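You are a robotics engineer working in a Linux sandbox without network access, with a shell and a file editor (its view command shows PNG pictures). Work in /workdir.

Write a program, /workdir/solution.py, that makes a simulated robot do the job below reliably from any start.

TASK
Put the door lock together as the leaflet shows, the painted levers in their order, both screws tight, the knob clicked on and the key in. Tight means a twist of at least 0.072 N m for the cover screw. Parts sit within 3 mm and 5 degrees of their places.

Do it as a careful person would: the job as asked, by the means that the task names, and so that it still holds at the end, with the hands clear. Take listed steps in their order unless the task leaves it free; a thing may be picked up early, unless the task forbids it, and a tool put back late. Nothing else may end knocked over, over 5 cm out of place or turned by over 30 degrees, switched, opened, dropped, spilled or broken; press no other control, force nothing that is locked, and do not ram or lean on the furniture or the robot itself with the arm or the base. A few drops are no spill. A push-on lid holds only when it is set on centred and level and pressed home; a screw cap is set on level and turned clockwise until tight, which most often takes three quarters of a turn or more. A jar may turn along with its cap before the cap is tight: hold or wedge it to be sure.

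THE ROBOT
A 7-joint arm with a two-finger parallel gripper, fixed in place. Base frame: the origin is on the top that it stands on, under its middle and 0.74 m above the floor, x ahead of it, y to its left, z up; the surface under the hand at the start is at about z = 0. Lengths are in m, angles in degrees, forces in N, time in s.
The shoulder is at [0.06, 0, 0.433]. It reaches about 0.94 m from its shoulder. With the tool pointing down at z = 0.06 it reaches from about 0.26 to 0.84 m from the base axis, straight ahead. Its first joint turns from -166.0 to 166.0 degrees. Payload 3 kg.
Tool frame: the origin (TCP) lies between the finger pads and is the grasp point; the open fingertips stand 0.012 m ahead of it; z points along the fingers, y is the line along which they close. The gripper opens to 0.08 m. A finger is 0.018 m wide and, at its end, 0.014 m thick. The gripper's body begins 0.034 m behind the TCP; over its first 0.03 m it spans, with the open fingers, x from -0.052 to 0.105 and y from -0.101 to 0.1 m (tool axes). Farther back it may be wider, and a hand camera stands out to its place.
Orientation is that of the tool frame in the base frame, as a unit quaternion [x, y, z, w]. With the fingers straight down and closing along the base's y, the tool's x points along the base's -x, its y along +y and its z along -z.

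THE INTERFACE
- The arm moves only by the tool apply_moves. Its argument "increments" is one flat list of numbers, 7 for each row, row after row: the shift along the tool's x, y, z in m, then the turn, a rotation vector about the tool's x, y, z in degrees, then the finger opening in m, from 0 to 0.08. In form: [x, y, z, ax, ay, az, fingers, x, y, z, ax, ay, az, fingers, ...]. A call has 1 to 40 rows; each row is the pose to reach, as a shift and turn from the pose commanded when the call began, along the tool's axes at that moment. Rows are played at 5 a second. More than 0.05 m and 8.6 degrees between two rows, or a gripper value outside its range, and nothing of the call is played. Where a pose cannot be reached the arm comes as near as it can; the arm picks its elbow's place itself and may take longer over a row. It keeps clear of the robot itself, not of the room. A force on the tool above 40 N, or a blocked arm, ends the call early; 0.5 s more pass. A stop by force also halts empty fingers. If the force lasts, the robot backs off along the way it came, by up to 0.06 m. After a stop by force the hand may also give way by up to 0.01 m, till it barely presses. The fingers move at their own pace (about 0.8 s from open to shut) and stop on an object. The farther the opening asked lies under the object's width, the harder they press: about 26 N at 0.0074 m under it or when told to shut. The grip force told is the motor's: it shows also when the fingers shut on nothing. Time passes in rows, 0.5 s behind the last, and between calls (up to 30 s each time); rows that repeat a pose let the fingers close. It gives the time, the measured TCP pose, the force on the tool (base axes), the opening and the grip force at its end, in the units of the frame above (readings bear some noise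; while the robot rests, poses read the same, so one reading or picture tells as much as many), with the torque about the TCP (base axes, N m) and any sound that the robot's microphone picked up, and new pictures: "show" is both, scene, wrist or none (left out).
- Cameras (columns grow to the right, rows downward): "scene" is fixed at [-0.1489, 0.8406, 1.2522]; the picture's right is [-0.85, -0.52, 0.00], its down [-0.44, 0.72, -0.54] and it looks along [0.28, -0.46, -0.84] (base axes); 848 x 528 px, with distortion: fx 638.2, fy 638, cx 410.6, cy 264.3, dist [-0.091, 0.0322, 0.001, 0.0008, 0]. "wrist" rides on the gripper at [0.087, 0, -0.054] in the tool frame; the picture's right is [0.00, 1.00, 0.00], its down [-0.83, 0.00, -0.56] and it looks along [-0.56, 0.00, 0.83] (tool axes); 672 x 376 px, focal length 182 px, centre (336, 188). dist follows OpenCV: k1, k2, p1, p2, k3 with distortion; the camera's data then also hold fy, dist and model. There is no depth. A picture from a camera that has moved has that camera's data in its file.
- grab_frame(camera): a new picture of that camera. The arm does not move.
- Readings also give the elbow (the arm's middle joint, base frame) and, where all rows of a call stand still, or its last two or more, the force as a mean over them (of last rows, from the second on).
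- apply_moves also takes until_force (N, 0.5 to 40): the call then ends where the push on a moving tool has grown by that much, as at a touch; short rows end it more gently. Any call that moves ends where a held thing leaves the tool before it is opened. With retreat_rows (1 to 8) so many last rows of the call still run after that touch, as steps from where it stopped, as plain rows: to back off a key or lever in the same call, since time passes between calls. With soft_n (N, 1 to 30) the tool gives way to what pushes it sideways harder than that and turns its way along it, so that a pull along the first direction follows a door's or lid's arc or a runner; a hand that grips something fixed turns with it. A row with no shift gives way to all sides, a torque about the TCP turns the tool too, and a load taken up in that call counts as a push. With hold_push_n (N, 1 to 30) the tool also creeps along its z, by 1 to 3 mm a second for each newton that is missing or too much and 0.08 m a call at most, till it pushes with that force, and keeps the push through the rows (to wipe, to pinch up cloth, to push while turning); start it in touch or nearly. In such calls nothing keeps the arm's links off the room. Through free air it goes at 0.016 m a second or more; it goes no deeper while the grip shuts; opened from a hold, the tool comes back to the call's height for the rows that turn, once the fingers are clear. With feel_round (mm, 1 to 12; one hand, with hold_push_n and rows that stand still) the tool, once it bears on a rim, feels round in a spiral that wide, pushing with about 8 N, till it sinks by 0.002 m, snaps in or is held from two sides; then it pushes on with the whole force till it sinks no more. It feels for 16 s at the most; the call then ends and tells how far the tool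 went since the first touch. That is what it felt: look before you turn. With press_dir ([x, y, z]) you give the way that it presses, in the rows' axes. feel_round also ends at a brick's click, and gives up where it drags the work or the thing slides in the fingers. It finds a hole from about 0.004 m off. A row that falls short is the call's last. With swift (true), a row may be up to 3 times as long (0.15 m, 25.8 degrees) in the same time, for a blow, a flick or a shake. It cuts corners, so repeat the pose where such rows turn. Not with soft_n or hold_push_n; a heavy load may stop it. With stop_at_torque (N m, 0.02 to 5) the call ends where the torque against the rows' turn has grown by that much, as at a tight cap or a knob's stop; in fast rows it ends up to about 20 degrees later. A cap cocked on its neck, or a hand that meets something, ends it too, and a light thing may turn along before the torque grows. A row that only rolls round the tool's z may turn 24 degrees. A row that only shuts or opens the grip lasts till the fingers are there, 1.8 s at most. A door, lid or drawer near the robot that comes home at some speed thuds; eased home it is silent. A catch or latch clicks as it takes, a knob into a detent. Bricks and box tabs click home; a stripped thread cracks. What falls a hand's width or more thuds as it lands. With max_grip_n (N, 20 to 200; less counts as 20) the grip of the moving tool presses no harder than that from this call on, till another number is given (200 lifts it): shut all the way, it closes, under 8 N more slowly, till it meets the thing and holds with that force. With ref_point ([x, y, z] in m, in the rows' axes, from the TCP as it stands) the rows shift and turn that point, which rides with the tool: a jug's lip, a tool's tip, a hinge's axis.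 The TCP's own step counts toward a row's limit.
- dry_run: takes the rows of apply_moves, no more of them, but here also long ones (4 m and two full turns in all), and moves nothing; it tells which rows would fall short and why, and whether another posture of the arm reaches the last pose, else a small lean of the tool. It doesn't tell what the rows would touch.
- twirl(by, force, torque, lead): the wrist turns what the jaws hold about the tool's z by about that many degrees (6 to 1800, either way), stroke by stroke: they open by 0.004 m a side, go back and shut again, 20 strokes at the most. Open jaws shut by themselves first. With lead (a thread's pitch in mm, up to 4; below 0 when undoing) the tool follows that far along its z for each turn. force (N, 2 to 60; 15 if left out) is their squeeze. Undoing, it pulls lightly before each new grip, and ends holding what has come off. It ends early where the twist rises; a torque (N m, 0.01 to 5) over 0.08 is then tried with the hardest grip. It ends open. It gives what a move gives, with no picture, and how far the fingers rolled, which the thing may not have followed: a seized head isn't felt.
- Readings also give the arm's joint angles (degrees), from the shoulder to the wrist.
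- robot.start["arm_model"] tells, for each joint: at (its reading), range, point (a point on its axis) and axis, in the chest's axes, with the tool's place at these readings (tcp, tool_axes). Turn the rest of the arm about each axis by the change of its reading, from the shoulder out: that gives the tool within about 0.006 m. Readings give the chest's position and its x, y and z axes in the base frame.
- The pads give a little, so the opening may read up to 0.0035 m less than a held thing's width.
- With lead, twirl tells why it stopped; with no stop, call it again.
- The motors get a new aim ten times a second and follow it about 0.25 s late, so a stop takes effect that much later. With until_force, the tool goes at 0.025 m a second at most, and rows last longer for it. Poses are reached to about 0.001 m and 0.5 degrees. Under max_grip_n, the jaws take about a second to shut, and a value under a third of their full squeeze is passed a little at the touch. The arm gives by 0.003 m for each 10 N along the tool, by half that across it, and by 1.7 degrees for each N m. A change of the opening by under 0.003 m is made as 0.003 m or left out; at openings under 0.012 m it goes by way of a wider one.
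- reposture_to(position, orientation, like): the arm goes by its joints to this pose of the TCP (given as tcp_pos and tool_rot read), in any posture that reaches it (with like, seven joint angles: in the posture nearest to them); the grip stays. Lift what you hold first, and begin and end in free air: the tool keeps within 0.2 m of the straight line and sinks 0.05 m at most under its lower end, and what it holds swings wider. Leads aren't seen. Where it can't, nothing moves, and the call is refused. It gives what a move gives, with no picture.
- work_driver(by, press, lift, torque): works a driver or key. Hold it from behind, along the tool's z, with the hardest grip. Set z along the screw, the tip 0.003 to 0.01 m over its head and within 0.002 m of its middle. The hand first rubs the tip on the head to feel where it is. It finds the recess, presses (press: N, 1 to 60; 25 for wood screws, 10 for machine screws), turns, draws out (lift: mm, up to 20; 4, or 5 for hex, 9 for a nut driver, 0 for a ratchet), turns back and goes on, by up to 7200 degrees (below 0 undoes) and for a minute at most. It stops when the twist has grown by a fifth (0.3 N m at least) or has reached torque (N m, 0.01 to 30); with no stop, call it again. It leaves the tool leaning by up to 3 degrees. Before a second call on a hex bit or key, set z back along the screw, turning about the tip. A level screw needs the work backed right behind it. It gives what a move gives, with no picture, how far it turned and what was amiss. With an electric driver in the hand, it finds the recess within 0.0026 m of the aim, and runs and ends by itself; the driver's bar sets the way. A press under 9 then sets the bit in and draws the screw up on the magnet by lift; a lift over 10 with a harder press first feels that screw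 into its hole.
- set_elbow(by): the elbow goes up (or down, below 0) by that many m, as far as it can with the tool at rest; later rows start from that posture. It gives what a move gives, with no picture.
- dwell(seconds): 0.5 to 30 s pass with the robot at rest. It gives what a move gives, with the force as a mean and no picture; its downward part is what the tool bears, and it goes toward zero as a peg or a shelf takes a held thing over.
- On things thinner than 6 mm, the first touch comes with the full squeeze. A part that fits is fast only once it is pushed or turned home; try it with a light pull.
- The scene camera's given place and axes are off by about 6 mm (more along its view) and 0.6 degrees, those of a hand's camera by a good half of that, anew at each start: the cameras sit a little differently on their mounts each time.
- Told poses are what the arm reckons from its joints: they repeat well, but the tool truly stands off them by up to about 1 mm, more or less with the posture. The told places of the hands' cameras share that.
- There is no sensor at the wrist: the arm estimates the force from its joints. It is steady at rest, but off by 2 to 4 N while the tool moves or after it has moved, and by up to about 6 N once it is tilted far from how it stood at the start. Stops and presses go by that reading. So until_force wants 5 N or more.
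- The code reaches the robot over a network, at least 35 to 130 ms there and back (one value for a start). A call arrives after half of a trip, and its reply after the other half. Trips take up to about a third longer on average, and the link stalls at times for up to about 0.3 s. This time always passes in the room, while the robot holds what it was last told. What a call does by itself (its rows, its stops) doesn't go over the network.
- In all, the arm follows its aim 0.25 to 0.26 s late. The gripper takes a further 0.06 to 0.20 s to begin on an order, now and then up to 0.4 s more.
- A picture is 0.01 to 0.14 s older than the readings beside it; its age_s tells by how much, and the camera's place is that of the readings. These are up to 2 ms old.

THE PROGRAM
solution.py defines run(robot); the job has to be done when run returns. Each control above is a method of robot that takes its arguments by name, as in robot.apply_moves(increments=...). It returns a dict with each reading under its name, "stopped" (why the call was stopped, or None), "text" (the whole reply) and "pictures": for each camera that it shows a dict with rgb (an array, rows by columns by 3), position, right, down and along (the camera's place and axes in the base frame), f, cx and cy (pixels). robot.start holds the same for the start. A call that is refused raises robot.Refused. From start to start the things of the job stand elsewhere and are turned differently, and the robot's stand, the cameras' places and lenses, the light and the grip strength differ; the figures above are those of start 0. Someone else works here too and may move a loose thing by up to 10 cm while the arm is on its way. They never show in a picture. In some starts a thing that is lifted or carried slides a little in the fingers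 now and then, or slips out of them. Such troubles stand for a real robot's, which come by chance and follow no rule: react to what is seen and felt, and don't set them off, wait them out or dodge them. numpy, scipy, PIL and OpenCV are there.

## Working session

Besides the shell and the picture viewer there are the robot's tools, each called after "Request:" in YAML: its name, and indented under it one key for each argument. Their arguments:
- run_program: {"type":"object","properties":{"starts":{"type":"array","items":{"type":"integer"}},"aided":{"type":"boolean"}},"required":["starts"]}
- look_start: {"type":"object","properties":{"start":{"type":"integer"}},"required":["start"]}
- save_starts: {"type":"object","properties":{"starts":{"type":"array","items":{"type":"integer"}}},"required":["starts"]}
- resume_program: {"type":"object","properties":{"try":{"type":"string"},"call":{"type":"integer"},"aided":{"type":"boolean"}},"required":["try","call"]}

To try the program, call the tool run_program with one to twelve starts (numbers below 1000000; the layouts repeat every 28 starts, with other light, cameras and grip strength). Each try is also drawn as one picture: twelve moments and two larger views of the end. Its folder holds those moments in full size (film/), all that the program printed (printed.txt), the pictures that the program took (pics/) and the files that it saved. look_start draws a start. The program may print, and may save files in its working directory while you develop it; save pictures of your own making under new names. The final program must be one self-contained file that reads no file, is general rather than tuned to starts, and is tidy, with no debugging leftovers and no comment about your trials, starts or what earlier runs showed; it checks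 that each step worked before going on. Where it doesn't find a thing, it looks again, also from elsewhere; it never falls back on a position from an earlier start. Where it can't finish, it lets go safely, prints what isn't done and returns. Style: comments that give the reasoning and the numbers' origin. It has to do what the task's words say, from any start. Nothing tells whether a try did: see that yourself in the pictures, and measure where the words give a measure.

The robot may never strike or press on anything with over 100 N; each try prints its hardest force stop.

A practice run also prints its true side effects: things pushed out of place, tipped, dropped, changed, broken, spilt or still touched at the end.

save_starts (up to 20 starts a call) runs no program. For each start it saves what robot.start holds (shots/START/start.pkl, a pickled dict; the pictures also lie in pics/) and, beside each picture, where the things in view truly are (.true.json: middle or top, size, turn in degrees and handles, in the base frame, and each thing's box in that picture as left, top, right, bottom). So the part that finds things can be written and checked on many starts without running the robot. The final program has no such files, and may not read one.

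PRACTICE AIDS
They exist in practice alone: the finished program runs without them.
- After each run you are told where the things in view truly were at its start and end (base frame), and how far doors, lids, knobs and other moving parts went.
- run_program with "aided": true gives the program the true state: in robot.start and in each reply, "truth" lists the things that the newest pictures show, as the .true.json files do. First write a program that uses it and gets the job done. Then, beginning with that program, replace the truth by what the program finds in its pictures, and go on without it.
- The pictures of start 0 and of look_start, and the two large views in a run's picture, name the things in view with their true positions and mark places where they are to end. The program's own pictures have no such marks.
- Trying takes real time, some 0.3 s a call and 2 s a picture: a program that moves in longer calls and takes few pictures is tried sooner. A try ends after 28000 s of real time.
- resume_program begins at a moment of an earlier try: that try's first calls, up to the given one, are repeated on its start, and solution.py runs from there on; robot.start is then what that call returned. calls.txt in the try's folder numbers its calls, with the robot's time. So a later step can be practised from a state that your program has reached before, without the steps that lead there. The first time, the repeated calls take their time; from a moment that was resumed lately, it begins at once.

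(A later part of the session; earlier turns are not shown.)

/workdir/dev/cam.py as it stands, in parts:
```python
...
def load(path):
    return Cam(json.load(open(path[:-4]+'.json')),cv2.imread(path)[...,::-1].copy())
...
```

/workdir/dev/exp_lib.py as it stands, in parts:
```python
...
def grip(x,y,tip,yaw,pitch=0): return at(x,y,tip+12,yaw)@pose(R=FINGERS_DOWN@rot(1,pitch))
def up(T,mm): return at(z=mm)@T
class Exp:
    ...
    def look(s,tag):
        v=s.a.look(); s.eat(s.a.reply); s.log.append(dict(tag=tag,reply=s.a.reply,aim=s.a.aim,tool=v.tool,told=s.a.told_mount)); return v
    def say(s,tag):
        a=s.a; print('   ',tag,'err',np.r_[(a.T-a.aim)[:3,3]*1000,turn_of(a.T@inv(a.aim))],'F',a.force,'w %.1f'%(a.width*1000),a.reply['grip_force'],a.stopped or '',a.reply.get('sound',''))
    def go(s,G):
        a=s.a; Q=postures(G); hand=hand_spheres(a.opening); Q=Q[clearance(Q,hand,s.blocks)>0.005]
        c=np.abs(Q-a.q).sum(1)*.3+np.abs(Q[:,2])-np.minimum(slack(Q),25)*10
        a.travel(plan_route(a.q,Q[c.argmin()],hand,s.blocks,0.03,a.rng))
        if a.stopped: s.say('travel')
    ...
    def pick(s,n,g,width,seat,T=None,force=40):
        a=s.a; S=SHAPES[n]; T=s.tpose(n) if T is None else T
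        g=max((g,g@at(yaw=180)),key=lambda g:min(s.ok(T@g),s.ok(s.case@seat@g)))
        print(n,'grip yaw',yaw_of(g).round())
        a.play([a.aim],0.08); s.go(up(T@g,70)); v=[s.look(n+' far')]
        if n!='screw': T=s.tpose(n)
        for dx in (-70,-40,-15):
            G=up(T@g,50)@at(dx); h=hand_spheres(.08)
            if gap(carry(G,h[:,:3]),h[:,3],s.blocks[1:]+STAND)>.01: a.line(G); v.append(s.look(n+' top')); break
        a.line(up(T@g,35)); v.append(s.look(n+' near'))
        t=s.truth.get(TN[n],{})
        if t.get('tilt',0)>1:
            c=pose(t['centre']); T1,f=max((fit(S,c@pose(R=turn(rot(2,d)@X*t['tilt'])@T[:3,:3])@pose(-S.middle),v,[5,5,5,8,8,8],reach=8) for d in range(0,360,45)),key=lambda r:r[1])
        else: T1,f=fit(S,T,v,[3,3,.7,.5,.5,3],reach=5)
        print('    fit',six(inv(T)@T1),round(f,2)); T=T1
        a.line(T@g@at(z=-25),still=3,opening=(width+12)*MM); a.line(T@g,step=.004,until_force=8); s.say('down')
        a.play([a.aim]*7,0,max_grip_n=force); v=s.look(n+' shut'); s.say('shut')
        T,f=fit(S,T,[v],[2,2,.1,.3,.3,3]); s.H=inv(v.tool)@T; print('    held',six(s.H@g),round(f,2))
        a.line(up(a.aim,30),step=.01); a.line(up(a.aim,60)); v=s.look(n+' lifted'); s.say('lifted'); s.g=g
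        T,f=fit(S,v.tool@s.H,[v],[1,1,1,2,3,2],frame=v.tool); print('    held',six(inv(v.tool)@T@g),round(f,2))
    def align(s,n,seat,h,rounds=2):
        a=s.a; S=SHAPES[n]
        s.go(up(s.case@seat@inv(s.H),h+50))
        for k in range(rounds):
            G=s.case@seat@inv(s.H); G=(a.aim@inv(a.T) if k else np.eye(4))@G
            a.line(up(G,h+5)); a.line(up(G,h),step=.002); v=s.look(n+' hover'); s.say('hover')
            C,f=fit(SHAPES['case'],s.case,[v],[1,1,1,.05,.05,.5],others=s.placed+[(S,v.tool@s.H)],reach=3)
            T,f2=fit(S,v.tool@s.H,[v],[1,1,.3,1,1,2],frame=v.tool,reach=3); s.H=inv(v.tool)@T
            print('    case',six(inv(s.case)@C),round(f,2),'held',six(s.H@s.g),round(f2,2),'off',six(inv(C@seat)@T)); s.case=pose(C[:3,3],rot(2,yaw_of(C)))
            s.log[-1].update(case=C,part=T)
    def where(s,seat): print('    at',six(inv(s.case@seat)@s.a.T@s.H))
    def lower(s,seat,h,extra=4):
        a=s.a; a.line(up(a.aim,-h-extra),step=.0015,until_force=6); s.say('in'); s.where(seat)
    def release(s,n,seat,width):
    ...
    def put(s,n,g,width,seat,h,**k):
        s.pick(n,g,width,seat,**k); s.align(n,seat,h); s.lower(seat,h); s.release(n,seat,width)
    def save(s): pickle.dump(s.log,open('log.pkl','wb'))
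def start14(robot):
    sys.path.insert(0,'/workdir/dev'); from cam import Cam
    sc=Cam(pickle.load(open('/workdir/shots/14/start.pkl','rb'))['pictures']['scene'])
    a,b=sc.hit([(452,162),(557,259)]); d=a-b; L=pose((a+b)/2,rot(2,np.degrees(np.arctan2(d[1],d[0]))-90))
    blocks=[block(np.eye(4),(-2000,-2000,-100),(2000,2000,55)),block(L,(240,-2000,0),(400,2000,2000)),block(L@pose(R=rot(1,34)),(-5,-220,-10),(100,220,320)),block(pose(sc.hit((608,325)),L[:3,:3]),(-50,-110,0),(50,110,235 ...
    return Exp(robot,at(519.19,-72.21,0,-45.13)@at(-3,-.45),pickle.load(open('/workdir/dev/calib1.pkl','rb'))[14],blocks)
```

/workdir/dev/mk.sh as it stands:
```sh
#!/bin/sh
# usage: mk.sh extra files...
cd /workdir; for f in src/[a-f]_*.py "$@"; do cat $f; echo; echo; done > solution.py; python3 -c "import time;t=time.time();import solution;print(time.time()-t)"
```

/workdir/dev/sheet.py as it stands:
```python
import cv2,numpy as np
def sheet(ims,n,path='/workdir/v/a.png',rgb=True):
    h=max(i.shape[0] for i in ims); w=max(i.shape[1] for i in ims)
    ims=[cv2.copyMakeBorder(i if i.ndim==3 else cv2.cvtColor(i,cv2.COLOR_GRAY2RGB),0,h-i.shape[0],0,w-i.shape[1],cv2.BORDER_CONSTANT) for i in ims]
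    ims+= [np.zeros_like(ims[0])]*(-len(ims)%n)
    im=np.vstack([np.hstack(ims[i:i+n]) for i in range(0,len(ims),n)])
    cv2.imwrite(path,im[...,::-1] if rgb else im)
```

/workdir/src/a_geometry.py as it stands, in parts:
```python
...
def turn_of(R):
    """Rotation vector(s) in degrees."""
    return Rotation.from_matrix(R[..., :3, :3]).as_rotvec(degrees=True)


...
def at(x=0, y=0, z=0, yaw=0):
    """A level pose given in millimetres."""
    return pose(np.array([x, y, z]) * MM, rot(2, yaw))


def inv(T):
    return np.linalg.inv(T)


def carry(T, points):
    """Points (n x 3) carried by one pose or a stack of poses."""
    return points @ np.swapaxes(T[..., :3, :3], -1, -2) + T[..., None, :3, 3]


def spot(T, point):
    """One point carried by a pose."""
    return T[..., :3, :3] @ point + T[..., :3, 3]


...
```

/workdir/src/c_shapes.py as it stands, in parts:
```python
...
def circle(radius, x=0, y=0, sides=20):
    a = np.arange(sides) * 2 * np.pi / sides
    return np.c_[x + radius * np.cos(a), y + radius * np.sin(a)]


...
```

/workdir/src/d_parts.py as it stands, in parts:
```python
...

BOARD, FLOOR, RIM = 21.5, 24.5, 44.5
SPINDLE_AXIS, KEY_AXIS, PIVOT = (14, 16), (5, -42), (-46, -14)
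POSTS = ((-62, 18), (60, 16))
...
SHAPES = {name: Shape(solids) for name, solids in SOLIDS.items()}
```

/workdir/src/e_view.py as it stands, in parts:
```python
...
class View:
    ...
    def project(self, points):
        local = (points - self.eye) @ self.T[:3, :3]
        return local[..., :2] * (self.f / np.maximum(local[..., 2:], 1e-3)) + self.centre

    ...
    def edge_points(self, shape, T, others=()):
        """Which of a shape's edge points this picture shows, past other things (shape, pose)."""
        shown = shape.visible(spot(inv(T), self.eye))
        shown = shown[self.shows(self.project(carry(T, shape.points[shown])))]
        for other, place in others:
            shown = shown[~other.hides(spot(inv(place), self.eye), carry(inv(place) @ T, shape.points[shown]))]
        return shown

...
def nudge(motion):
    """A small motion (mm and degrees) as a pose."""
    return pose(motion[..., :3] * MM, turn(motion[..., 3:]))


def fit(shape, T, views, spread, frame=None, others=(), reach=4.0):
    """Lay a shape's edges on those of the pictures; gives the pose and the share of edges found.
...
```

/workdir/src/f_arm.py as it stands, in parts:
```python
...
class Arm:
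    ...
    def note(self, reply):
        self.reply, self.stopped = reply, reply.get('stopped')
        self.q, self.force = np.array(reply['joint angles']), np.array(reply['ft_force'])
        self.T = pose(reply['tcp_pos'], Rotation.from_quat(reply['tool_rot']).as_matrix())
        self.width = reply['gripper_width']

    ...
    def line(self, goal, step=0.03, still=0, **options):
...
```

```bash
cd /workdir; head -42 runs/008_start14/printed.txt | cut -c1-190; cat > dev/lv.py <<'E'
import sys,pickle,cv2,numpy as np
sys.path.insert(0,'/workdir/dev')
from sheet import sheet
L=pickle.load(open(f'/workdir/runs/{sys.argv[1]}/log.pkl','rb')); o=[]
for tag in sys.argv[2:]:
    l=[l for l in L if l['tag']==tag][-1]; im=l['reply']['pictures']['wrist']['rgb'][60:330,166:506]
    im=cv2.resize(((im/255)**.75*255).astype(np.uint8),None,fx=1.5,fy=1.5,interpolation=cv2.INTER_CUBIC); cv2.putText(im,tag,(5,15),0,.5,(255,0,0)); o.append(im)
sheet(o,3)
E
python3 dev/lv.py 008_start14 'follower shut' 'follower hover' 'deadbolt hover' 'deadbolt in' 'red lever hover' 'red lever done2'
```

```text
    fingers err [ 0.01 -0.25  0.01 -0.02 -0.01 -0.02] F [-0.1  0.   0. ] w 79.9 0.0  
    fingers err [ 0.01 -0.15  0.01 -0.02 -0.01 -0.02] F [0.1 0.  0. ] w 60.0 0.0  
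    fingers err [ 0.   -0.15  0.01 -0.01 -0.   -0.02] F [ 0.   0.  -0.1] w 40.1 0.1  
    fingers err [ 0.   -0.15 -0.09 -0.01 -0.   -0.02] F [0.1 0.  0. ] w 19.9 0.1  
    fingers err [ 0.   -0.15 -0.09 -0.01 -0.   -0.02] F [-0.1  0.  -0.1] w 0.0 31.3  
follower grip yaw -90.0
    fit [-1.07 -0.29 -0.07 -0.03 -0.01 -0.54] 0.78
    down err [-0.24  0.09 -0.43 -0.09 -0.11 -0.14] F [-0.3  0.9  0.4] w 31.7 0.1  
    shut err [-0.4   0.62 -0.32 -0.1  -0.19 -0.17] F [-0.2  1.   0.5] w 19.9 39.4  
    held [-0.42  0.25 -0.31  0.13  0.16 -0.1 ] 0.69
    lifted err [-0.09  0.62  0.29 -0.11 -0.18 -0.16] F [-0.6  0.7 -1.6] w 19.9 40.2  
    held [-0.52  0.26 -0.32 -0.1  -0.34 -0.11] 0.75
    hover err [ 0.54 -0.22  0.32  0.01  0.05 -0.24] F [-0.4  0.4 -0.7] w 19.9 39.8  
    case [ 0.13  0.21 -0.27  0.01 -0.04  0.01] 0.75 held [-0.58  0.19 -0.32  0.05 -0.16  0.03] 0.73 off [ 0.45  0.3  10.58  0.29  0.16 -0.38]
    hover err [ 0.34 -0.48  0.37  0.29 -0.05 -0.12] F [-0.6  0.4 -0.6] w 19.9 40.2  
    case [ 0.03 -0.15  0.05  0.   -0.04 -0.  ] 0.78 held [-0.66  0.18 -0.32 -0.   -0.42  0.06] 0.72 off [-0.01  0.1   9.99  0.53  0.22  0.09]
    in err [ 0.  0.  0.  0. -0.  0.] F [0.2 1.7 1.5] w 19.9 40.6 stopped in row 8: the force on the tool changed by as much as was asked; the commanded pose now lies on the row's line, as fa
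    at [-0.65  0.29  3.04  0.57  0.06  0.09]
    open err [ 0.1   0.   -0.1  -0.07  0.47  0.  ] F [-0.7  0.8  0.4] w 24.0 0.0  
    END fit [-0.31  0.07  3.22  0.15  0.09  0.22] 0.78
    END truth [-0.78 -0.06  3.22  0.    0.    1.12] [0.025, 0.048] 0
deadbolt grip yaw -90.0
    fit [ 0.02  1.14 -0.14 -0.31  0.35  0.45] 0.76
    down err [ 0.07 -0.51  0.11 -0.15 -0.16  0.12] F [-0.6 -0.2  1.3] w 49.0 0.0  
    shut err [-0.18 -0.12  0.12 -0.06 -0.17  0.2 ] F [-1.   0.1  1.3] w 35.8 40.4  
    held [-0.32 -0.05  0.14 -0.11  0.11  0.07] 0.82
    lifted err [-0.39  0.31 -0.18 -0.14 -0.17  0.19] F [ 0.2  1.  -3.1] w 35.8 40.0  
    held [ 0.4  -0.47 -0.36 -0.03  0.38  0.02] 0.85
    hover err [ 0.51 -0.25 -0.09  0.01  0.03  0.08] F [-0.1 -0.3 -1.9] w 35.5 39.4  
    case [-0.08  0.08 -0.24 -0.03 -0.02 -0.11] 0.7 held [0.06 0.24 0.21 0.01 0.17 0.47] 0.18 off [ 0.41 -0.01 23.99 -0.06 -0.07 -0.2 ]
    hover err [ 0.1  -0.31  0.01 -0.07 -0.04 -0.09] F [ 0.5  1.8 -2.8] w 35.5 40.4  
    case [ 0.15 -0.25  0.2  -0.06 -0.03  0.14] 0.71 held [0.18 0.28 0.26 0.14 0.32 0.42] 0.21 off [-0.36 -0.28 23.64 -0.09 -0.21 -0.27]
    in err [ 0.  0.  0.  0. -0. -0.] F [-0.9  0.8 -2. ] w 35.5 39.9 stopped in row 9: the force on the tool changed by as much as was asked; the commanded pose now lies on the row's line, as
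    at [-0.67  0.48 12.84 -0.15 -0.34 -0.3 ]
    open err [-0.7 -0.2  0.1  0.  -0.  -0. ] F [-1.1 -0.5 -0.1] w 40.3 0.0  
    END fit [-0.75  0.04 13.07  1.37 -0.6   0.57] 0.3
    END truth [-0.28 -0.94  0.76  0.    0.    0.1 ] [0.025, 0.044] 0
red lever grip yaw 180.0
    fit [ 0.13  0.04 -0.13 -0.03  0.01 -0.14] 0.71
    down err [ 0.5  -0.16  0.04 -0.15  0.17 -0.17] F [0.  0.6 2.4] w 38.9 0.2  
    shut err [ 0.34  0.24  0.44 -0.13  0.03 -0.23] F [0.  0.6 2.4] w 24.2 39.9  
    held [ 0.4  -0.61  0.43 -0.1   0.17 -0.18] 0.73
```

View /workdir/v/a.png

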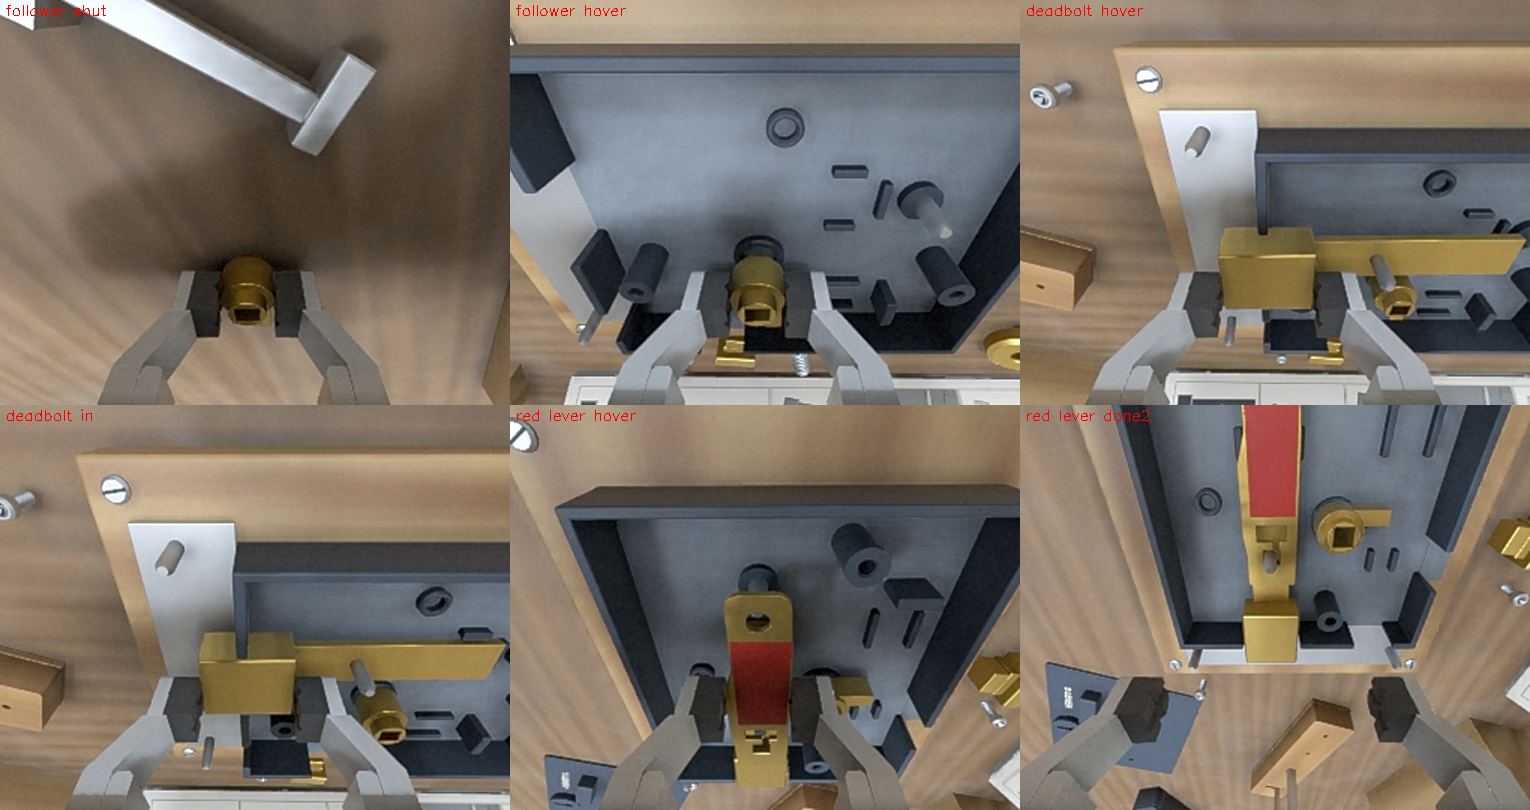

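```bash
cd /workdir; python3 dev/lv.py 008_start14 'deadbolt shut' 'deadbolt lifted' 'deadbolt hover' ; cat > dev/ld.py <<'E'
import glob,pickle,sys,time
sys.path.insert(0,'/workdir/dev')
from sheet import sheet
for f in sorted(glob.glob('/workdir/src/[a-z]_*.py')): exec(compile(open(f).read(),f,'exec'))
np.set_printoptions(precision=2, suppress=True, linewidth=170)
def six(T): return np.r_[T[:3,3]*1000,turn_of(T)]
def draw(items,v,size=500,pad=12,gamma=.7):
    uvs=[v.project(carry(T,S.points[v.edge_points(S,T,[o for o in items if o[1] is not T])])) for S,T in items]; uv=np.concatenate(uvs)
    if not len(uv): return np.zeros((10,10,3),np.uint8)
    lo=np.maximum(uv.min(0)-pad,0).astype(int); hi=(uv.max(0)+pad).astype(int)
    im=v.rgb[lo[1]:hi[1],lo[0]:hi[0]]; sc=size/max(im.shape[:2])
    im=cv2.resize(((im/im.max())**gamma*255).astype(np.uint8),None,fx=sc,fy=sc,interpolation=cv2.INTER_CUBIC)
    for p in (uv-lo+.5)*sc-.5: cv2.circle(im,tuple((p*16).astype(int)),8,(255,0,255),-1,cv2.LINE_AA,4)
    return im
E
cat > dev/t.py <<'E'
from ld import *
L=pickle.load(open('../runs/008_start14/log.pkl','rb')); cal=pickle.load(open('calib1.pkl','rb'))[14]
l=[l for l in L if l['tag']=='deadbolt hover'][-1]
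v=View(l['tool'],l['told']@nudge(cal),l['reply']['pictures']['wrist'],l['reply']['gripper_width'])
R=[fit(SHAPES['deadbolt'],v.tool@at(x,0,z)@inv(v.tool)@l['part'],[v],[10,1,10,2,10,2],frame=v.tool,reach=6) for x in (-10,-5,0,5,10) for z in (-5,0,5,10)]
R.sort(key=lambda r:-r[1])
for T,f in R[:4]: print(six(inv(v.tool)@T@inv(l['part'])@v.tool),f)
for l in L:
    if l['tag'].startswith('deadbolt'):
        for t in l['reply']['truth']:
            if t['name']=='deadbolt': print(l['tag'],spot(inv(l['tool']),np.array(t['centre']))*1000,t.get('tilt'),l['reply']['clock'])
print(L[-3]['reply']['text']); print(L[-3]['reply'].keys())
E
cd dev; python3 t.py
```

```text
[ 0.09 -0.44  8.78  0.16 -4.38 -0.88] 0.8533145539531751
[ 0.61  0.38  8.35 -0.42 -4.04 -1.39] 0.780590131869734
[ 3.23  1.49  5.49 -1.76 -0.09 -2.48] 0.6560932621391036
[-0.46  0.06  8.38  0.47 -1.77  0.85] 0.5457187317243405
deadbolt far [-15.43  96.65  76.86] 0 60.2
deadbolt top [70.08 43.88 57.88] 0 62.4
deadbolt near [-0.05 43.94 42.95] 0 64.5
deadbolt shut [ 0.9  43.93  7.95] 0 71.4
deadbolt lifted [ 0.64 43.54  8.59] 0 75.0
deadbolt hover [ 0.86 44.42 17.26] 4 82.5
deadbolt hover [ 0.66 43.83 17.28] 4 85.5
deadbolt in [ 0.85 44.66 17.98] 4 88.9
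deadbolt done [ 0.42 44.54 65.26] 0 94.2
deadbolt done2 [71.28 44.03 75.66] 0 96.3
clock: 135.3
tcp_pos: [0.4993, -0.0738, 0.0414]
tool_rot: [0.385, 0.923, -0.001, 0.001]
ft_force: [-0.3, -0.1, 0.4]
mean force: [-0.36, -0.05, 0.48]
wrist_torque: [0.03, -0.12, 0.08]
gripper_width: 0.0242
grip_force: 39.9
joint angles: [-8.3, 38.5, -0.4, 139.5, 3.6, 1.9, 33.0]
elbow: [0.318, -0.038, 0.629]
joints allow a turn about the tool's z of: [130.0, -300.0]
chest position: [-0.0, -0.0002, 0.433]
chest axes: [[1.0, 0.0, 0.0], [0.0, 1.0, 0.0], [0.0, 0.0, 1.0]]
dict_keys(['stopped', 'text', 'clock', 'tcp_pos', 'tool_rot', 'ft_force', 'mean force', 'wrist_torque', 'gripper_width', 'grip_force', 'joint angles', 'elbow', "joints allow a turn about the tool's z of", 'chest position', 'chest axes', 'truth', 'pictures'])
```

View /workdir/v/a.png

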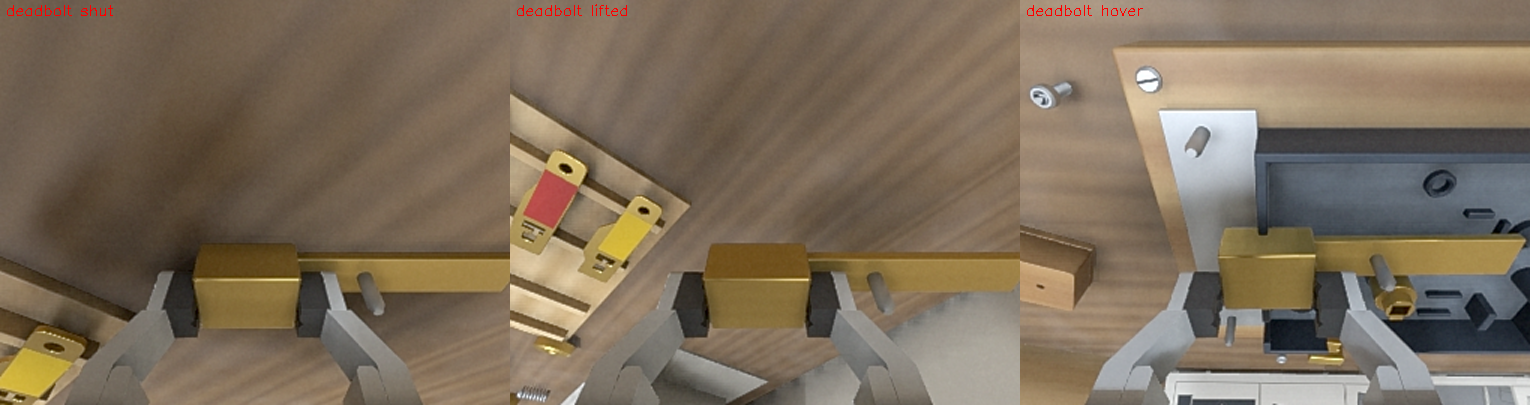

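```bash
cd /workdir; sed -i 's/BOARD, FLOOR, RIM = 21.5, 24.5, 44.5/BOARD, FLOOR, RIM = 22, 25, 45/' src/d_parts.py; python3 - <<'E'
s=open('dev/exp_lib.py').read()
s=s.replace("""T,f2=fit(S,v.tool@s.H,[v],[1,1,.3,1,1,2],frame=v.tool,reach=3); s.H""","""T,f2=s.held(S,v); s.H""")
s=s.replace("""    def where(""","""    def held(s,S,v):
        T,f=fit(S,v.tool@s.H,[v],[1,1,.3,1,1,2],frame=v.tool,reach=3)
        if f<s.f0*.75:
            T,f=max((fit(S,v.tool@at(0,0,z)@s.H,[v],[1,1,5,2,8,2],frame=v.tool,reach=5) for z in (0,3,6,9,12)),key=lambda r:r[1]); print('    SLID?')
        return T,f
    def where(""")
s=s.replace("s.H=inv(v.tool)@T; print('    held',six(s.H@g),round(f,2))","s.H=inv(v.tool)@T; s.f0=f; print('    held',six(s.H@g),round(f,2))")
s=s.replace("""a.line(up(a.aim,60)); v=s.look(n+' lifted'); s.say('lifted'); s.g=g
        T,f=fit(S,v.tool@s.H,[v],[1,1,1,2,3,2],frame=v.tool); print('    held',six(inv(v.tool)@T@g),round(f,2))""","a.line(up(a.aim,60)); s.g=g")
s=s.replace("s.go(up(s.case@seat@inv(s.H),h+50))","s.go(up(s.case@seat@inv(s.H),h+50)); v=s.look(n+' above'); s.H=inv(v.tool)@s.held(S,v)[0]")
s=s.replace("; s.say('hover')","").replace("a.stopped or ''","(a.stopped or '')[:45]").replace("rounds=2","rounds=1")
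s=s.replace("a=s.a; a.line(up(a.aim,-h-extra)","a=s.a; a.line(up(s.case@seat@inv(s.H),h+1)); a.line(up(a.aim,-h-extra)")
open('dev/exp_lib.py','w').write(s)
E
cat > dev/exp1.py <<'E'
def run(robot):
    e=start14(robot); a=e.a
    try:
        for k,c in enumerate(('yellow','green'),1):
            e.put(c+' lever',grip(35,-2,-2.5,0),28,at(*PIVOT,29.3+2.5*k),19-2.5*k)
        e.put('snib',grip(0,7.3,4,90),28,at(32,64,FLOOR),24)
        e.put('spring',grip(0,0,3,0),13,at(-23,41,FLOOR),24,force=20)
        e.put('latch bolt',grip(2.8,2,4,0),8,at(47,40,FLOOR),24)
        for dx,dy in ((0,0),(-60,0)):
            e.go(e.case@grip(dx,dy+20,90,0)); e.look('inside')
        e.put('cover',grip(-30,-27,3.5,0),14,at(0,0,RIM),6,force=70)
    finally: e.save()
E
dev/mk.sh dev/exp_lib.py dev/exp1.py; tail -3 runs/008_start14/calls.txt | cut -c1-200
```

```text
0.5664780139923096
108 142.4 s apply_moves
109 143.2 s apply_moves
110 144.1 s apply_moves
```

Request:
resume_program:
  try: "008_start14"
  call: 110
  aided: true

```text
start 14: the program ran to its end; ended at 392 s after 190 calls; force stops 0; side effects: none; picture: runs/009_start14/film.png
truly, at the start (base frame, m): deadbolt middle [0.283, 0.394, 0.012], turned -88.0 degrees; red-painted lock lever middle [0.299, 0.256, 0.016], turned -48.0 degrees; blue-painted lock lever middle [0.182, 0.151, 0.016], turned -48.0 degrees; yellow-painted lock lever middle [0.335, 0.29, 0.016], turned -48.0 degrees; green-painted lock lever middle [0.26, 0.221, 0.016], turned -48.0 degrees; orange-painted lock lever middle [0.22, 0.185, 0.016], turned -48.0 degrees; latch bolt middle [0.297, -0.112, 0.009], turned 178.0 degrees; lock cover middle [0.564, -0.357, 0.007], turned -67.0 degrees; bolt keep middle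 [0.721, -0.495, 0.012], turned 64.0 degrees; follower middle [0.357, -0.19, 0.011], turned -154.0 degrees; latch spring middle [0.612, 0.048, 0.007], turned 55.0 degrees; snib middle [0.628, -0.003, 0.01], turned -52.0 degrees; square spindle middle [0.714, -0.264, 0.033], turned -69.0 degrees; door key middle [0.734, -0.304, 0.042], turned -69.0 degrees; knob rose middle [0.489, 0.149, 0.01], turned 119.0 degrees; oval door knob middle [0.157, -0.186, 0.024], turned -49.0 degrees
truly, at the end (base frame, m): deadbolt middle [0.529, -0.104, 0.035], turned -45.0 degrees; blue-painted lock lever middle [0.182, 0.151, 0.016], turned -48.0 degrees; orange-painted lock lever middle [0.22, 0.185, 0.016], turned -48.0 degrees; latch bolt middle [0.577, -0.076, 0.034], turned -45.0 degrees; lock cover middle [0.517, -0.07, 0.052], turned -45.0 degrees; bolt keep middle [0.721, -0.495, 0.012], turned 64.0 degrees; follower middle [0.541, -0.065, 0.036], turned -45.0 degrees; snib middle [0.585, -0.047, 0.035], turned -45.0 degrees; square spindle middle [0.714, -0.264, 0.033], turned -69.0 degrees; door key middle [0.734, -0.304, 0.042], turned -69.0 degrees; knob rose middle [0.489, 0.149, 0.01], turned 119.0 degrees; oval door knob middle [0.157, -0.186, 0.024], turned -49.0 degrees; ribbed board middle [0.309, 0.168, 0.008], turned -48.0 degrees; leaflet middle [0.699, 0.156, 0.133], turned -46.0 degrees; pin block middle [0.71, -0.253, 0.012], turned -69.0 degrees; cross screwdriver middle [0.848, -0.135, 0.101], turned -65.0 degrees
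truly, parts that move: way bar (green end pushed in: it drives in; red: o slides from -5 (shut) to 5 (open) mm: 5 at the start, 5 to 5 on the way, 5 at the end
0.44  3.9   0.03 -0.2   0.01] 0.51
    END truth [-0.24  0.82  0.77  0.    0.    0.12] [0.025, 0.044] 0
spring grip yaw 180.0
    fit [-0.62 -0.63 -0.28  0.    0.02  0.2 ] 0.45
    down err [-0.26  0.56  0.18  0.11  0.04 -0.02] F [-0.1 -0.1  1.6] w 25.0 0.1  
    shut err [ 0.5   0.51 -0.02  0.04  0.22  0.04] F [ 0.  -0.1  1.7] w 13.2 18.4  
    held [ 1.2  -0.05 -0.02  0.21 -0.08 -0.41] 0.43
    case [ 0.5  -0.51  0.36 -0.01 -0.02  0.02] 0.77 held [ 1.73  0.17  0.06  0.17  0.16 -0.46] 0.44 off [-0.94  0.79 23.73  0.09 -0.02 -0.6 ]
    in err [ 0.  0.  0. -0.  0. -0.] F [-0.7  0.5  1.4] w 13.2 17.4 stopped in row 7: the force on the tool chang 
    at [ 0.06 -0.11 17.34  0.02 -0.01 -0.09]
    open err [ 0.2   0.2   0.5   0.06 -0.15  0.  ] F [-0.8  1.7  1.1] w 17.3 0.4  
    END fit [-0.35 -0.35 17.14  0.02 -0.42 -0.55] 0.42
    END truth [2.   0.2  0.41 0.   0.   0.1 ] [0.025, 0.039] 1
latch bolt grip yaw 180.0
    fit [-0.28  0.09 -0.15  0.03 -0.26  0.16] 0.78
    down err [-0.09 -0.1  -0.07 -0.08  0.2   0.13] F [-0.7  0.1  0.2] w 19.7 0.0  
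    shut err [ 0.32  0.52  0.27 -0.26  0.19  0.2 ] F [-1.   0.2  2.4] w 7.4 40.3  
    held [-0.04  0.32  0.28  0.27  0.18  0.36] 0.79
    case [-0.17  0.15  0.01 -0.01 -0.   -0.04] 0.79 held [-0.11  0.31  0.46  0.25 -0.17  0.38] 0.83 off [ 0.39 -0.1  24.26  0.06 -0.54  0.27]
    in err [ 0.  0.  0. -0.  0. -0.] F [-0.6  0.5  1.2] w 7.4 40.0 stopped in row 19: the force on the tool chan 
    at [ 0.55  0.39  0.53 -0.14 -0.12  0.2 ]
    open err [-0.6   0.2   0.1  -0.04 -0.11 -0.21] F [-0.1  1.9  0.9] w 10.8 0.1  
    END fit [ 0.29  0.13  0.23  0.03 -0.39  0.31] 0.81
    END truth [-0.68 -0.93  0.4   0.    0.    0.13] [0.025, 0.042] 0
cover grip yaw 0.0
    fit [ 0.    0.89 -0.38 -0.21 -0.1  -0.57] 0.86
    down err [ 0.24  0.18  0.03 -0.15 -0.22  0.15] F [-0.6  0.2  1.3] w 25.4 0.1  
    shut err [ 0.67  0.66  0.04 -0.4  -0.1   0.15] F [-0.9  0.3  2. ] w 13.9 39.5  
    held [-0.04  0.29  0.14  0.26 -0.37  0.23] 0.85
    case [-0.2   0.52 -0.18  0.    0.    0.02] 0.95 held [-0.06  0.26  0.18  0.24 -0.33  0.21] 0.82 off [ 0.02  0.12  5.49 -0.28 -0.15  0.13]
    in err [ 0.  0.  0.  0. -0.  0.] F [-1.   0.9 -3.2] w 13.9 39.9 stopped in row 6: the force on the tool chang 
    at [-0.29 -0.34  1.59  0.05 -0.12 -0.02]
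    open err [ 0.1   0.    1.   -0.06  0.15 -0.  ] F [-1.1  0.4  0.6] w 17.8 0.0  
    END fit [ 0.05  0.23  0.07 -0.01 -0.02  0.15] 0.85
    END truth [-0.06  0.26  0.58  0.    0.    0.11] [0.045, 0.058] 0
```

```bash
cd /workdir; cat runs/009*/printed.txt | cut -c1-170
```

```text
yellow lever grip yaw 0.0
    fit [ 0.32  0.47  0.16  0.01 -0.1   0.33] 0.67
    down err [-0.25 -0.4  -0.12  0.02 -0.03  0.02] F [-1.4  0.9  1.2] w 40.1 0.0  
    shut err [ 0.39  0.07 -0.03 -0.23  0.13  0.1 ] F [-1.6  1.   1.2] w 27.8 40.0  
    held [-0.35 -0.35 -0.01  0.24 -0.05  0.11] 0.64
    case [-0.21  0.15 -0.76  0.01 -0.01  0.01] 0.76 held [-0.42 -0.52  0.1   0.07  0.06 -0.04] 0.65 off [ 0.    0.6  17.14 -0.29 -0.31 -0.17]
    in err [ 0.  0.  0. -0.  0.  0.] F [-0.6 -0.5  1.2] w 27.8 40.3 stopped in row 11: the force on the tool chan 
    at [ 0.16 -0.18  3.11 -0.1  -0.25 -0.23]
    open err [ 0.  0.  0. -0.  0.  0.] F [-0.4 -0.5  1. ] w 31.9 0.0  
    END fit [ 0.29  0.19  1.07 -0.38 -1.68 -0.18] 0.64
    END truth [-0.83 -0.02  0.96  0.    0.    0.12] [0.032, 0.034] 0
green lever grip yaw 180.0
    fit [ 0.54  0.36 -0.07  0.02 -0.04 -0.03] 0.71
    down err [-0.34  0.39 -0.15 -0.08 -0.17  0.13] F [-0.2 -0.4  1.1] w 39.8 0.0  
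    shut err [-0.16  0.65 -0.15 -0.   -0.17  0.18] F [-0.2 -0.7  0.9] w 25.2 40.0  
    held [-0.26 -0.46 -0.16  0.12  0.13  0.15] 0.71
    case [ 0.39 -0.4  -0.24 -0.   -0.02  0.06] 0.76 held [-0.06 -0.46 -0.18  0.19 -0.01  0.09] 0.69 off [-0.77  0.59 14.34 -0.02 -0.08  0.36]
    in err [ 0.  0.  0. -0. -0.  0.] F [-0.2  0.6  0.8] w 25.2 40.1 stopped in row 9: the force on the tool chang 
    at [-0.3   0.35  3.74 -0.04 -0.07 -0.05]
    open err [ 0.  0.  0. -0. -0.  0.] F [0.  0.5 0.4] w 32.2 0.1  
    END fit [-0.57  0.47  2.2  -0.16 -1.09 -0.16] 0.66
    END truth [-0.53 -0.36  0.7   0.    0.    0.06] [0.034, 0.037] 0
snib grip yaw -90.0
    fit [ 0.29  0.37 -0.32  0.12  0.04 -0.35] 0.71
    down err [ 0.  0.  0.  0. -0. -0.] F [0.  0.5 0.6] w 40.1 0.0 stopped in row 6: the force on the tool chang 
    shut err [-0.28 -0.11 -0.18  0.45  0.32  0.06] F [-0.9  0.2 -0.4] w 26.6 39.8  
    held [ 0.41  0.37 12.63  0.24  0.03  0.22] 0.7
    case [-0.36  0.29  0.23 -0.02 -0.   -0.05] 0.76 held [ 0.25  0.06 12.65  0.13  0.58  0.59] 0.72 off [ 0.74 -0.28 23.37 -0.43  0.33  0.04]
    in err [ 0.  0.  0. -0.  0. -0.] F [-0.8  0.3  0.9] w 26.6 40.4 stopped in row 16: the force on the tool chan 
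    at [-0.27  0.16  4.7   0.08 -0.03 -0.08]
    open err [ 0.  0.  0. -0.  0. -0.] F [-0.4  0.4  0.6] w 31.7 0.0  
    END fit [-0.45  0.44  3.9   0.03 -0.2   0.01] 0.51
    END truth [-0.24  0.82  0.77  0.    0.    0.12] [0.025, 0.044] 0
spring grip yaw 180.0
    fit [-0.62 -0.63 -0.28  0.    0.02  0.2 ] 0.45
    down err [-0.26  0.56  0.18  0.11  0.04 -0.02] F [-0.1 -0.1  1.6] w 25.0 0.1  
    shut err [ 0.5   0.51 -0.02  0.04  0.22  0.04] F [ 0.  -0.1  1.7] w 13.2 18.4  
    held [ 1.2  -0.05 -0.02  0.21 -0.08 -0.41] 0.43
    case [ 0.5  -0.51  0.36 -0.01 -0.02  0.02] 0.77 held [ 1.73  0.17  0.06  0.17  0.16 -0.46] 0.44 off [-0.94  0.79 23.73  0.09 -0.02 -0.6 ]
    in err [ 0.  0.  0. -0.  0. -0.] F [-0.7  0.5  1.4] w 13.2 17.4 stopped in row 7: the force on the tool chang 
    at [ 0.06 -0.11 17.34  0.02 -0.01 -0.09]
    open err [ 0.2   0.2   0.5   0.06 -0.15  0.  ] F [-0.8  1.7  1.1] w 17.3 0.4  
    END fit [-0.35 -0.35 17.14  0.02 -0.42 -0.55] 0.42
    END truth [2.   0.2  0.41 0.   0.   0.1 ] [0.025, 0.039] 1
latch bolt grip yaw 180.0
    fit [-0.28  0.09 -0.15  0.03 -0.26  0.16] 0.78
    down err [-0.09 -0.1  -0.07 -0.08  0.2   0.13] F [-0.7  0.1  0.2] w 19.7 0.0  
    shut err [ 0.32  0.52  0.27 -0.26  0.19  0.2 ] F [-1.   0.2  2.4] w 7.4 40.3  
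    held [-0.04  0.32  0.28  0.27  0.18  0.36] 0.79
    case [-0.17  0.15  0.01 -0.01 -0.   -0.04] 0.79 held [-0.11  0.31  0.46  0.25 -0.17  0.38] 0.83 off [ 0.39 -0.1  24.26  0.06 -0.54  0.27]
    in err [ 0.  0.  0. -0.  0. -0.] F [-0.6  0.5  1.2] w 7.4 40.0 stopped in row 19: the force on the tool chan 
    at [ 0.55  0.39  0.53 -0.14 -0.12  0.2 ]
    open err [-0.6   0.2   0.1  -0.04 -0.11 -0.21] F [-0.1  1.9  0.9] w 10.8 0.1  
    END fit [ 0.29  0.13  0.23  0.03 -0.39  0.31] 0.81
    END truth [-0.68 -0.93  0.4   0.    0.    0.13] [0.025, 0.042] 0
cover grip yaw 0.0
    fit [ 0.    0.89 -0.38 -0.21 -0.1  -0.57] 0.86
    down err [ 0.24  0.18  0.03 -0.15 -0.22  0.15] F [-0.6  0.2  1.3] w 25.4 0.1  
    shut err [ 0.67  0.66  0.04 -0.4  -0.1   0.15] F [-0.9  0.3  2. ] w 13.9 39.5  
    held [-0.04  0.29  0.14  0.26 -0.37  0.23] 0.85
    case [-0.2   0.52 -0.18  0.    0.    0.02] 0.95 held [-0.06  0.26  0.18  0.24 -0.33  0.21] 0.82 off [ 0.02  0.12  5.49 -0.28 -0.15  0.13]
    in err [ 0.  0.  0.  0. -0.  0.] F [-1.   0.9 -3.2] w 13.9 39.9 stopped in row 6: the force on the tool chang 
    at [-0.29 -0.34  1.59  0.05 -0.12 -0.02]
    open err [ 0.1   0.    1.   -0.06  0.15 -0.  ] F [-1.1  0.4  0.6] w 17.8 0.0  
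    END fit [ 0.05  0.23  0.07 -0.01 -0.02  0.15] 0.85
    END truth [-0.06  0.26  0.58  0.    0.    0.11] [0.045, 0.058] 0
```

```bash
cd /workdir; cat >> dev/exp_lib.py <<'E'
import builtins
def print(*a):
    with open('dbg.txt','a') as f: builtins.print(*a,file=f)
E
cat > dev/exp1.py <<'E'
def extra(r): print('    ',r['stopped'],[l for l in r['text'].split('\n') if l.split(':')[0] not in ('tool_rot','joint angles','elbow','chest position','chest axes','mean force') and 'joints allow' not in l])
def run(robot):
    e=start14(robot); a=e.a
    e.placed=[(SHAPES['cover'],e.case@at(0,0,RIM))]
    try:
        for p,post in zip(((579,-238),(663,-20)),POSTS):
            seat=at(*post,36.5)
            e.pick('screw',grip(0,0,11.2,0),8.6,seat,T=at(*p,0,-45))
            e.align('screw',seat,15); e.lower(seat,15); e.look('screw in')
            for k in range(3):
                r=robot.twirl(by=1080,force=25,torque=0.1,lead=0.8); a.note(r); a.aim=a.T; a.opening=a.width; extra(r); e.where(seat); e.look('screw tw%d'%k)
                print([(t['centre'],t['foot_top_z'],t.get('yaw'),t.get('tilt')) for t in a.reply['truth'] if t['name']=='cover screw'])
                if r['stopped']: break
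            a.line(up(a.aim,40))
    finally: e.save()
E
dev/mk.sh dev/exp_lib.py dev/exp1.py; tail -1 runs/009_start14/calls.txt | cut -c1-200
```

```text
0.7284104824066162
300 392.4 s apply_moves
```

Request:
resume_program:
  try: "009_start14"
  call: 300
  aided: true

```text
start 14: the program ran to its end; ended at 602 s after 58 calls; force stops 1, the hardest at 40 N; side effects: none; picture: runs/010_start14/film.png
truly, at the start (base frame, m): deadbolt middle [0.283, 0.394, 0.012], turned -88.0 degrees; red-painted lock lever middle [0.299, 0.256, 0.016], turned -48.0 degrees; blue-painted lock lever middle [0.182, 0.151, 0.016], turned -48.0 degrees; yellow-painted lock lever middle [0.335, 0.29, 0.016], turned -48.0 degrees; green-painted lock lever middle [0.26, 0.221, 0.016], turned -48.0 degrees; orange-painted lock lever middle [0.22, 0.185, 0.016], turned -48.0 degrees; latch bolt middle [0.297, -0.112, 0.009], turned 178.0 degrees; lock cover middle [0.564, -0.357, 0.007], turned -67.0 degrees; bolt keep middle [0.721, -0.495, 0.012], turned 64.0 degrees; follower middle [0.357, -0.19, 0.011], turned -154.0 degrees; latch spring middle [0.612, 0.048, 0.007], turned 55.0 degrees; snib middle [0.628, -0.003, 0.01], turned -52.0 degrees; square spindle middle [0.714, -0.264, 0.033], turned -69.0 degrees; door key middle [0.734, -0.304, 0.042], turned -69.0 degrees; knob rose middle [0.489, 0.149, 0.01], turned 119.0 degrees; oval door knob middle [0.157, -0.186, 0.024], turned -49.0 degrees
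truly, at the end (base frame, m): deadbolt middle [0.529, -0.104, 0.035], turned -45.0 degrees; blue-painted lock lever middle [0.182, 0.151, 0.016], turned -48.0 degrees; green-painted lock lever middle [0.259, 0.221, 0.016], turned -47.0 degrees; orange-painted lock lever middle [0.22, 0.185, 0.016], turned -48.0 degrees; latch bolt middle [0.578, -0.076, 0.034], turned -45.0 degrees; lock cover middle [0.514, -0.071, 0.052], turned -47.0 degrees; bolt keep middle [0.721, -0.495, 0.012], turned 64.0 degrees; follower middle [0.54, -0.066, 0.037], turned -47.0 degrees; snib middle [0.585, -0.047, 0.035], turned -45.0 degrees; square spindle middle [0.714, -0.264, 0.033], turned -69.0 degrees; door key middle [0.734, -0.304, 0.042], turned -69.0 degrees; knob rose middle [0.489, 0.149, 0.01], turned 119.0 degrees; cover screw middle [0.659, -0.013, 0.003], turned 172.0 degrees; cover screw middle [0.485, -0.014, 0.044], turned 7.0 degrees; oval door knob middle [0.157, -0.186, 0.024], turned -49.0 degrees; pin block middle [0.71, -0.253, 0.012], turned -69.0 degrees
truly, parts that move: way bar (green end pushed in: it drives in; red: o slides from -5 (shut) to 5 (open) mm: 5 at the start, 5 to 5 on the way, 5 at the end
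```

```bash
cd /workdir; cat runs/010*/dbg.txt | cut -c1-600;  python3 dev/lv.py 010_start14 'screw near' 'screw shut' 'screw hover' 'screw in' 'screw tw0'
```

```text
screw grip yaw 180.0
    fit [ 1.25  0.21  0.17 -0.   -0.01 -0.  ] 0.75
    down err [ 0.18 -0.07 -0.07  0.01  0.01  0.18] F [-1.3  0.   1.5] w 21.1 0.1  
    shut err [ 0.65  0.25 -0.24 -0.22  0.1   0.07] F [-1.3  0.   2. ] w 7.7 39.2  
    held [ 0.35 -0.16 -0.24 -0.23  0.09  0.07] 0.67
    case [ 0.27 -0.44 -0.77 -0.   -0.    0.07] 0.63 held [ 0.59 -0.53 -0.2  -0.11  0.07  0.07] 0.6 off [-0.12  1.06 15.99 -0.36 -0.01 -0.09]
    in err [0. 0. 0. 0. 0. 0.] F [-1.1  0.4 -0.8] w 7.7 39.7 stopped in row 9: the force on the tool chang 
    at [-0.33 -0.62  4.67 -0.08  0.24 -0.04]
     None ['clock: 482.6', 'tcp_pos: [0.4849, -0.014, 0.0606]', 'ft_force: [-0.4, 1.1, 0.2]', 'wrist_torque: [-0.17, -0.08, 0.06]', 'gripper_width: 0.0149', 'grip_force: 0.0', 'fingers rolled: 1010.0', 'strokes: 7']
    at [  -0.77    0.39    1.87    0.35   -0.56 -111.58]
[([0.485, -0.014, 0.046], [0.038, 0.054], 9.0, 0)]
     the twist at the wrist rose to the torque asked for ['clock: 561.3', 'tcp_pos: [0.4851, -0.0143, 0.0601]', 'ft_force: [-0.4, 0.8, 0.9]', 'wrist_torque: [-0.19, -0.06, 0.01]', 'gripper_width: 0.0146', 'grip_force: 0.0', 'fingers rolled: 663.0', 'strokes: 9', 'stopped: the twist at the wrist rose to the torque asked for']
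    at [  0.46  -0.47   1.37   0.02  -0.28 122.17]
[([0.485, -0.014, 0.044], [0.036, 0.052], 7.0, 0)]
screw grip yaw 180.0
    fit [  0.09   1.06   2.19  -8.7  -80.88  -7.38] 0.53
    down err [ 0.  0.  0. -0.  0.  0.] F [-1.4  0.   1. ] w 20.6 0.2 stopped in row 2: the force on the tool chang 
    shut err [ 0.34  0.56 -0.11 -0.18  0.09 -0.05] F [-1.5  0.5  1. ] w 0.0 30.9  
    held [ 21.27   2.41  27.55   5.82 -51.87   3.57] 0.69
    SLID?
    SLID?
    case [ 0.06 -0.44 -0.46 -0.   -0.    0.07] 0.79 held [ 21.5    2.42  33.3    5.75 -51.47   3.53] 0.13 off [-1.97  0.82 13.19 -0.36  0.14  0.2 ]
    in err [-0.23 -0.23 -0.19  0.16  0.29  0.07] F [0.1 2.7 1.7] w 0.0 30.3  
    at [-0.15 -0.41 -2.97 -0.09  0.32  0.07]
     the jaws are shut, and hold nothing ['clock: 599.7', 'tcp_pos: [0.5961, -0.1322, 0.059]', 'ft_force: [0.1, 2.8, 1.8]', 'wrist_torque: [-0.29, -0.14, 0.24]', 'gripper_width: 0.0', 'grip_force: 31.0', 'stops so far: 1, the hardest at 40 N', 'fingers rolled: 0.0', 'strokes: 0', 'stopped: the jaws are shut, and hold nothing']
    at [-0.15 -0.41 -2.87 -0.09  0.32  0.07]
[([0.659, -0.013, 0.003], [-0.004, 0.011], 172.0, 78), ([0.485, -0.014, 0.044], [0.036, 0.052], 7.0, 0)]
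```

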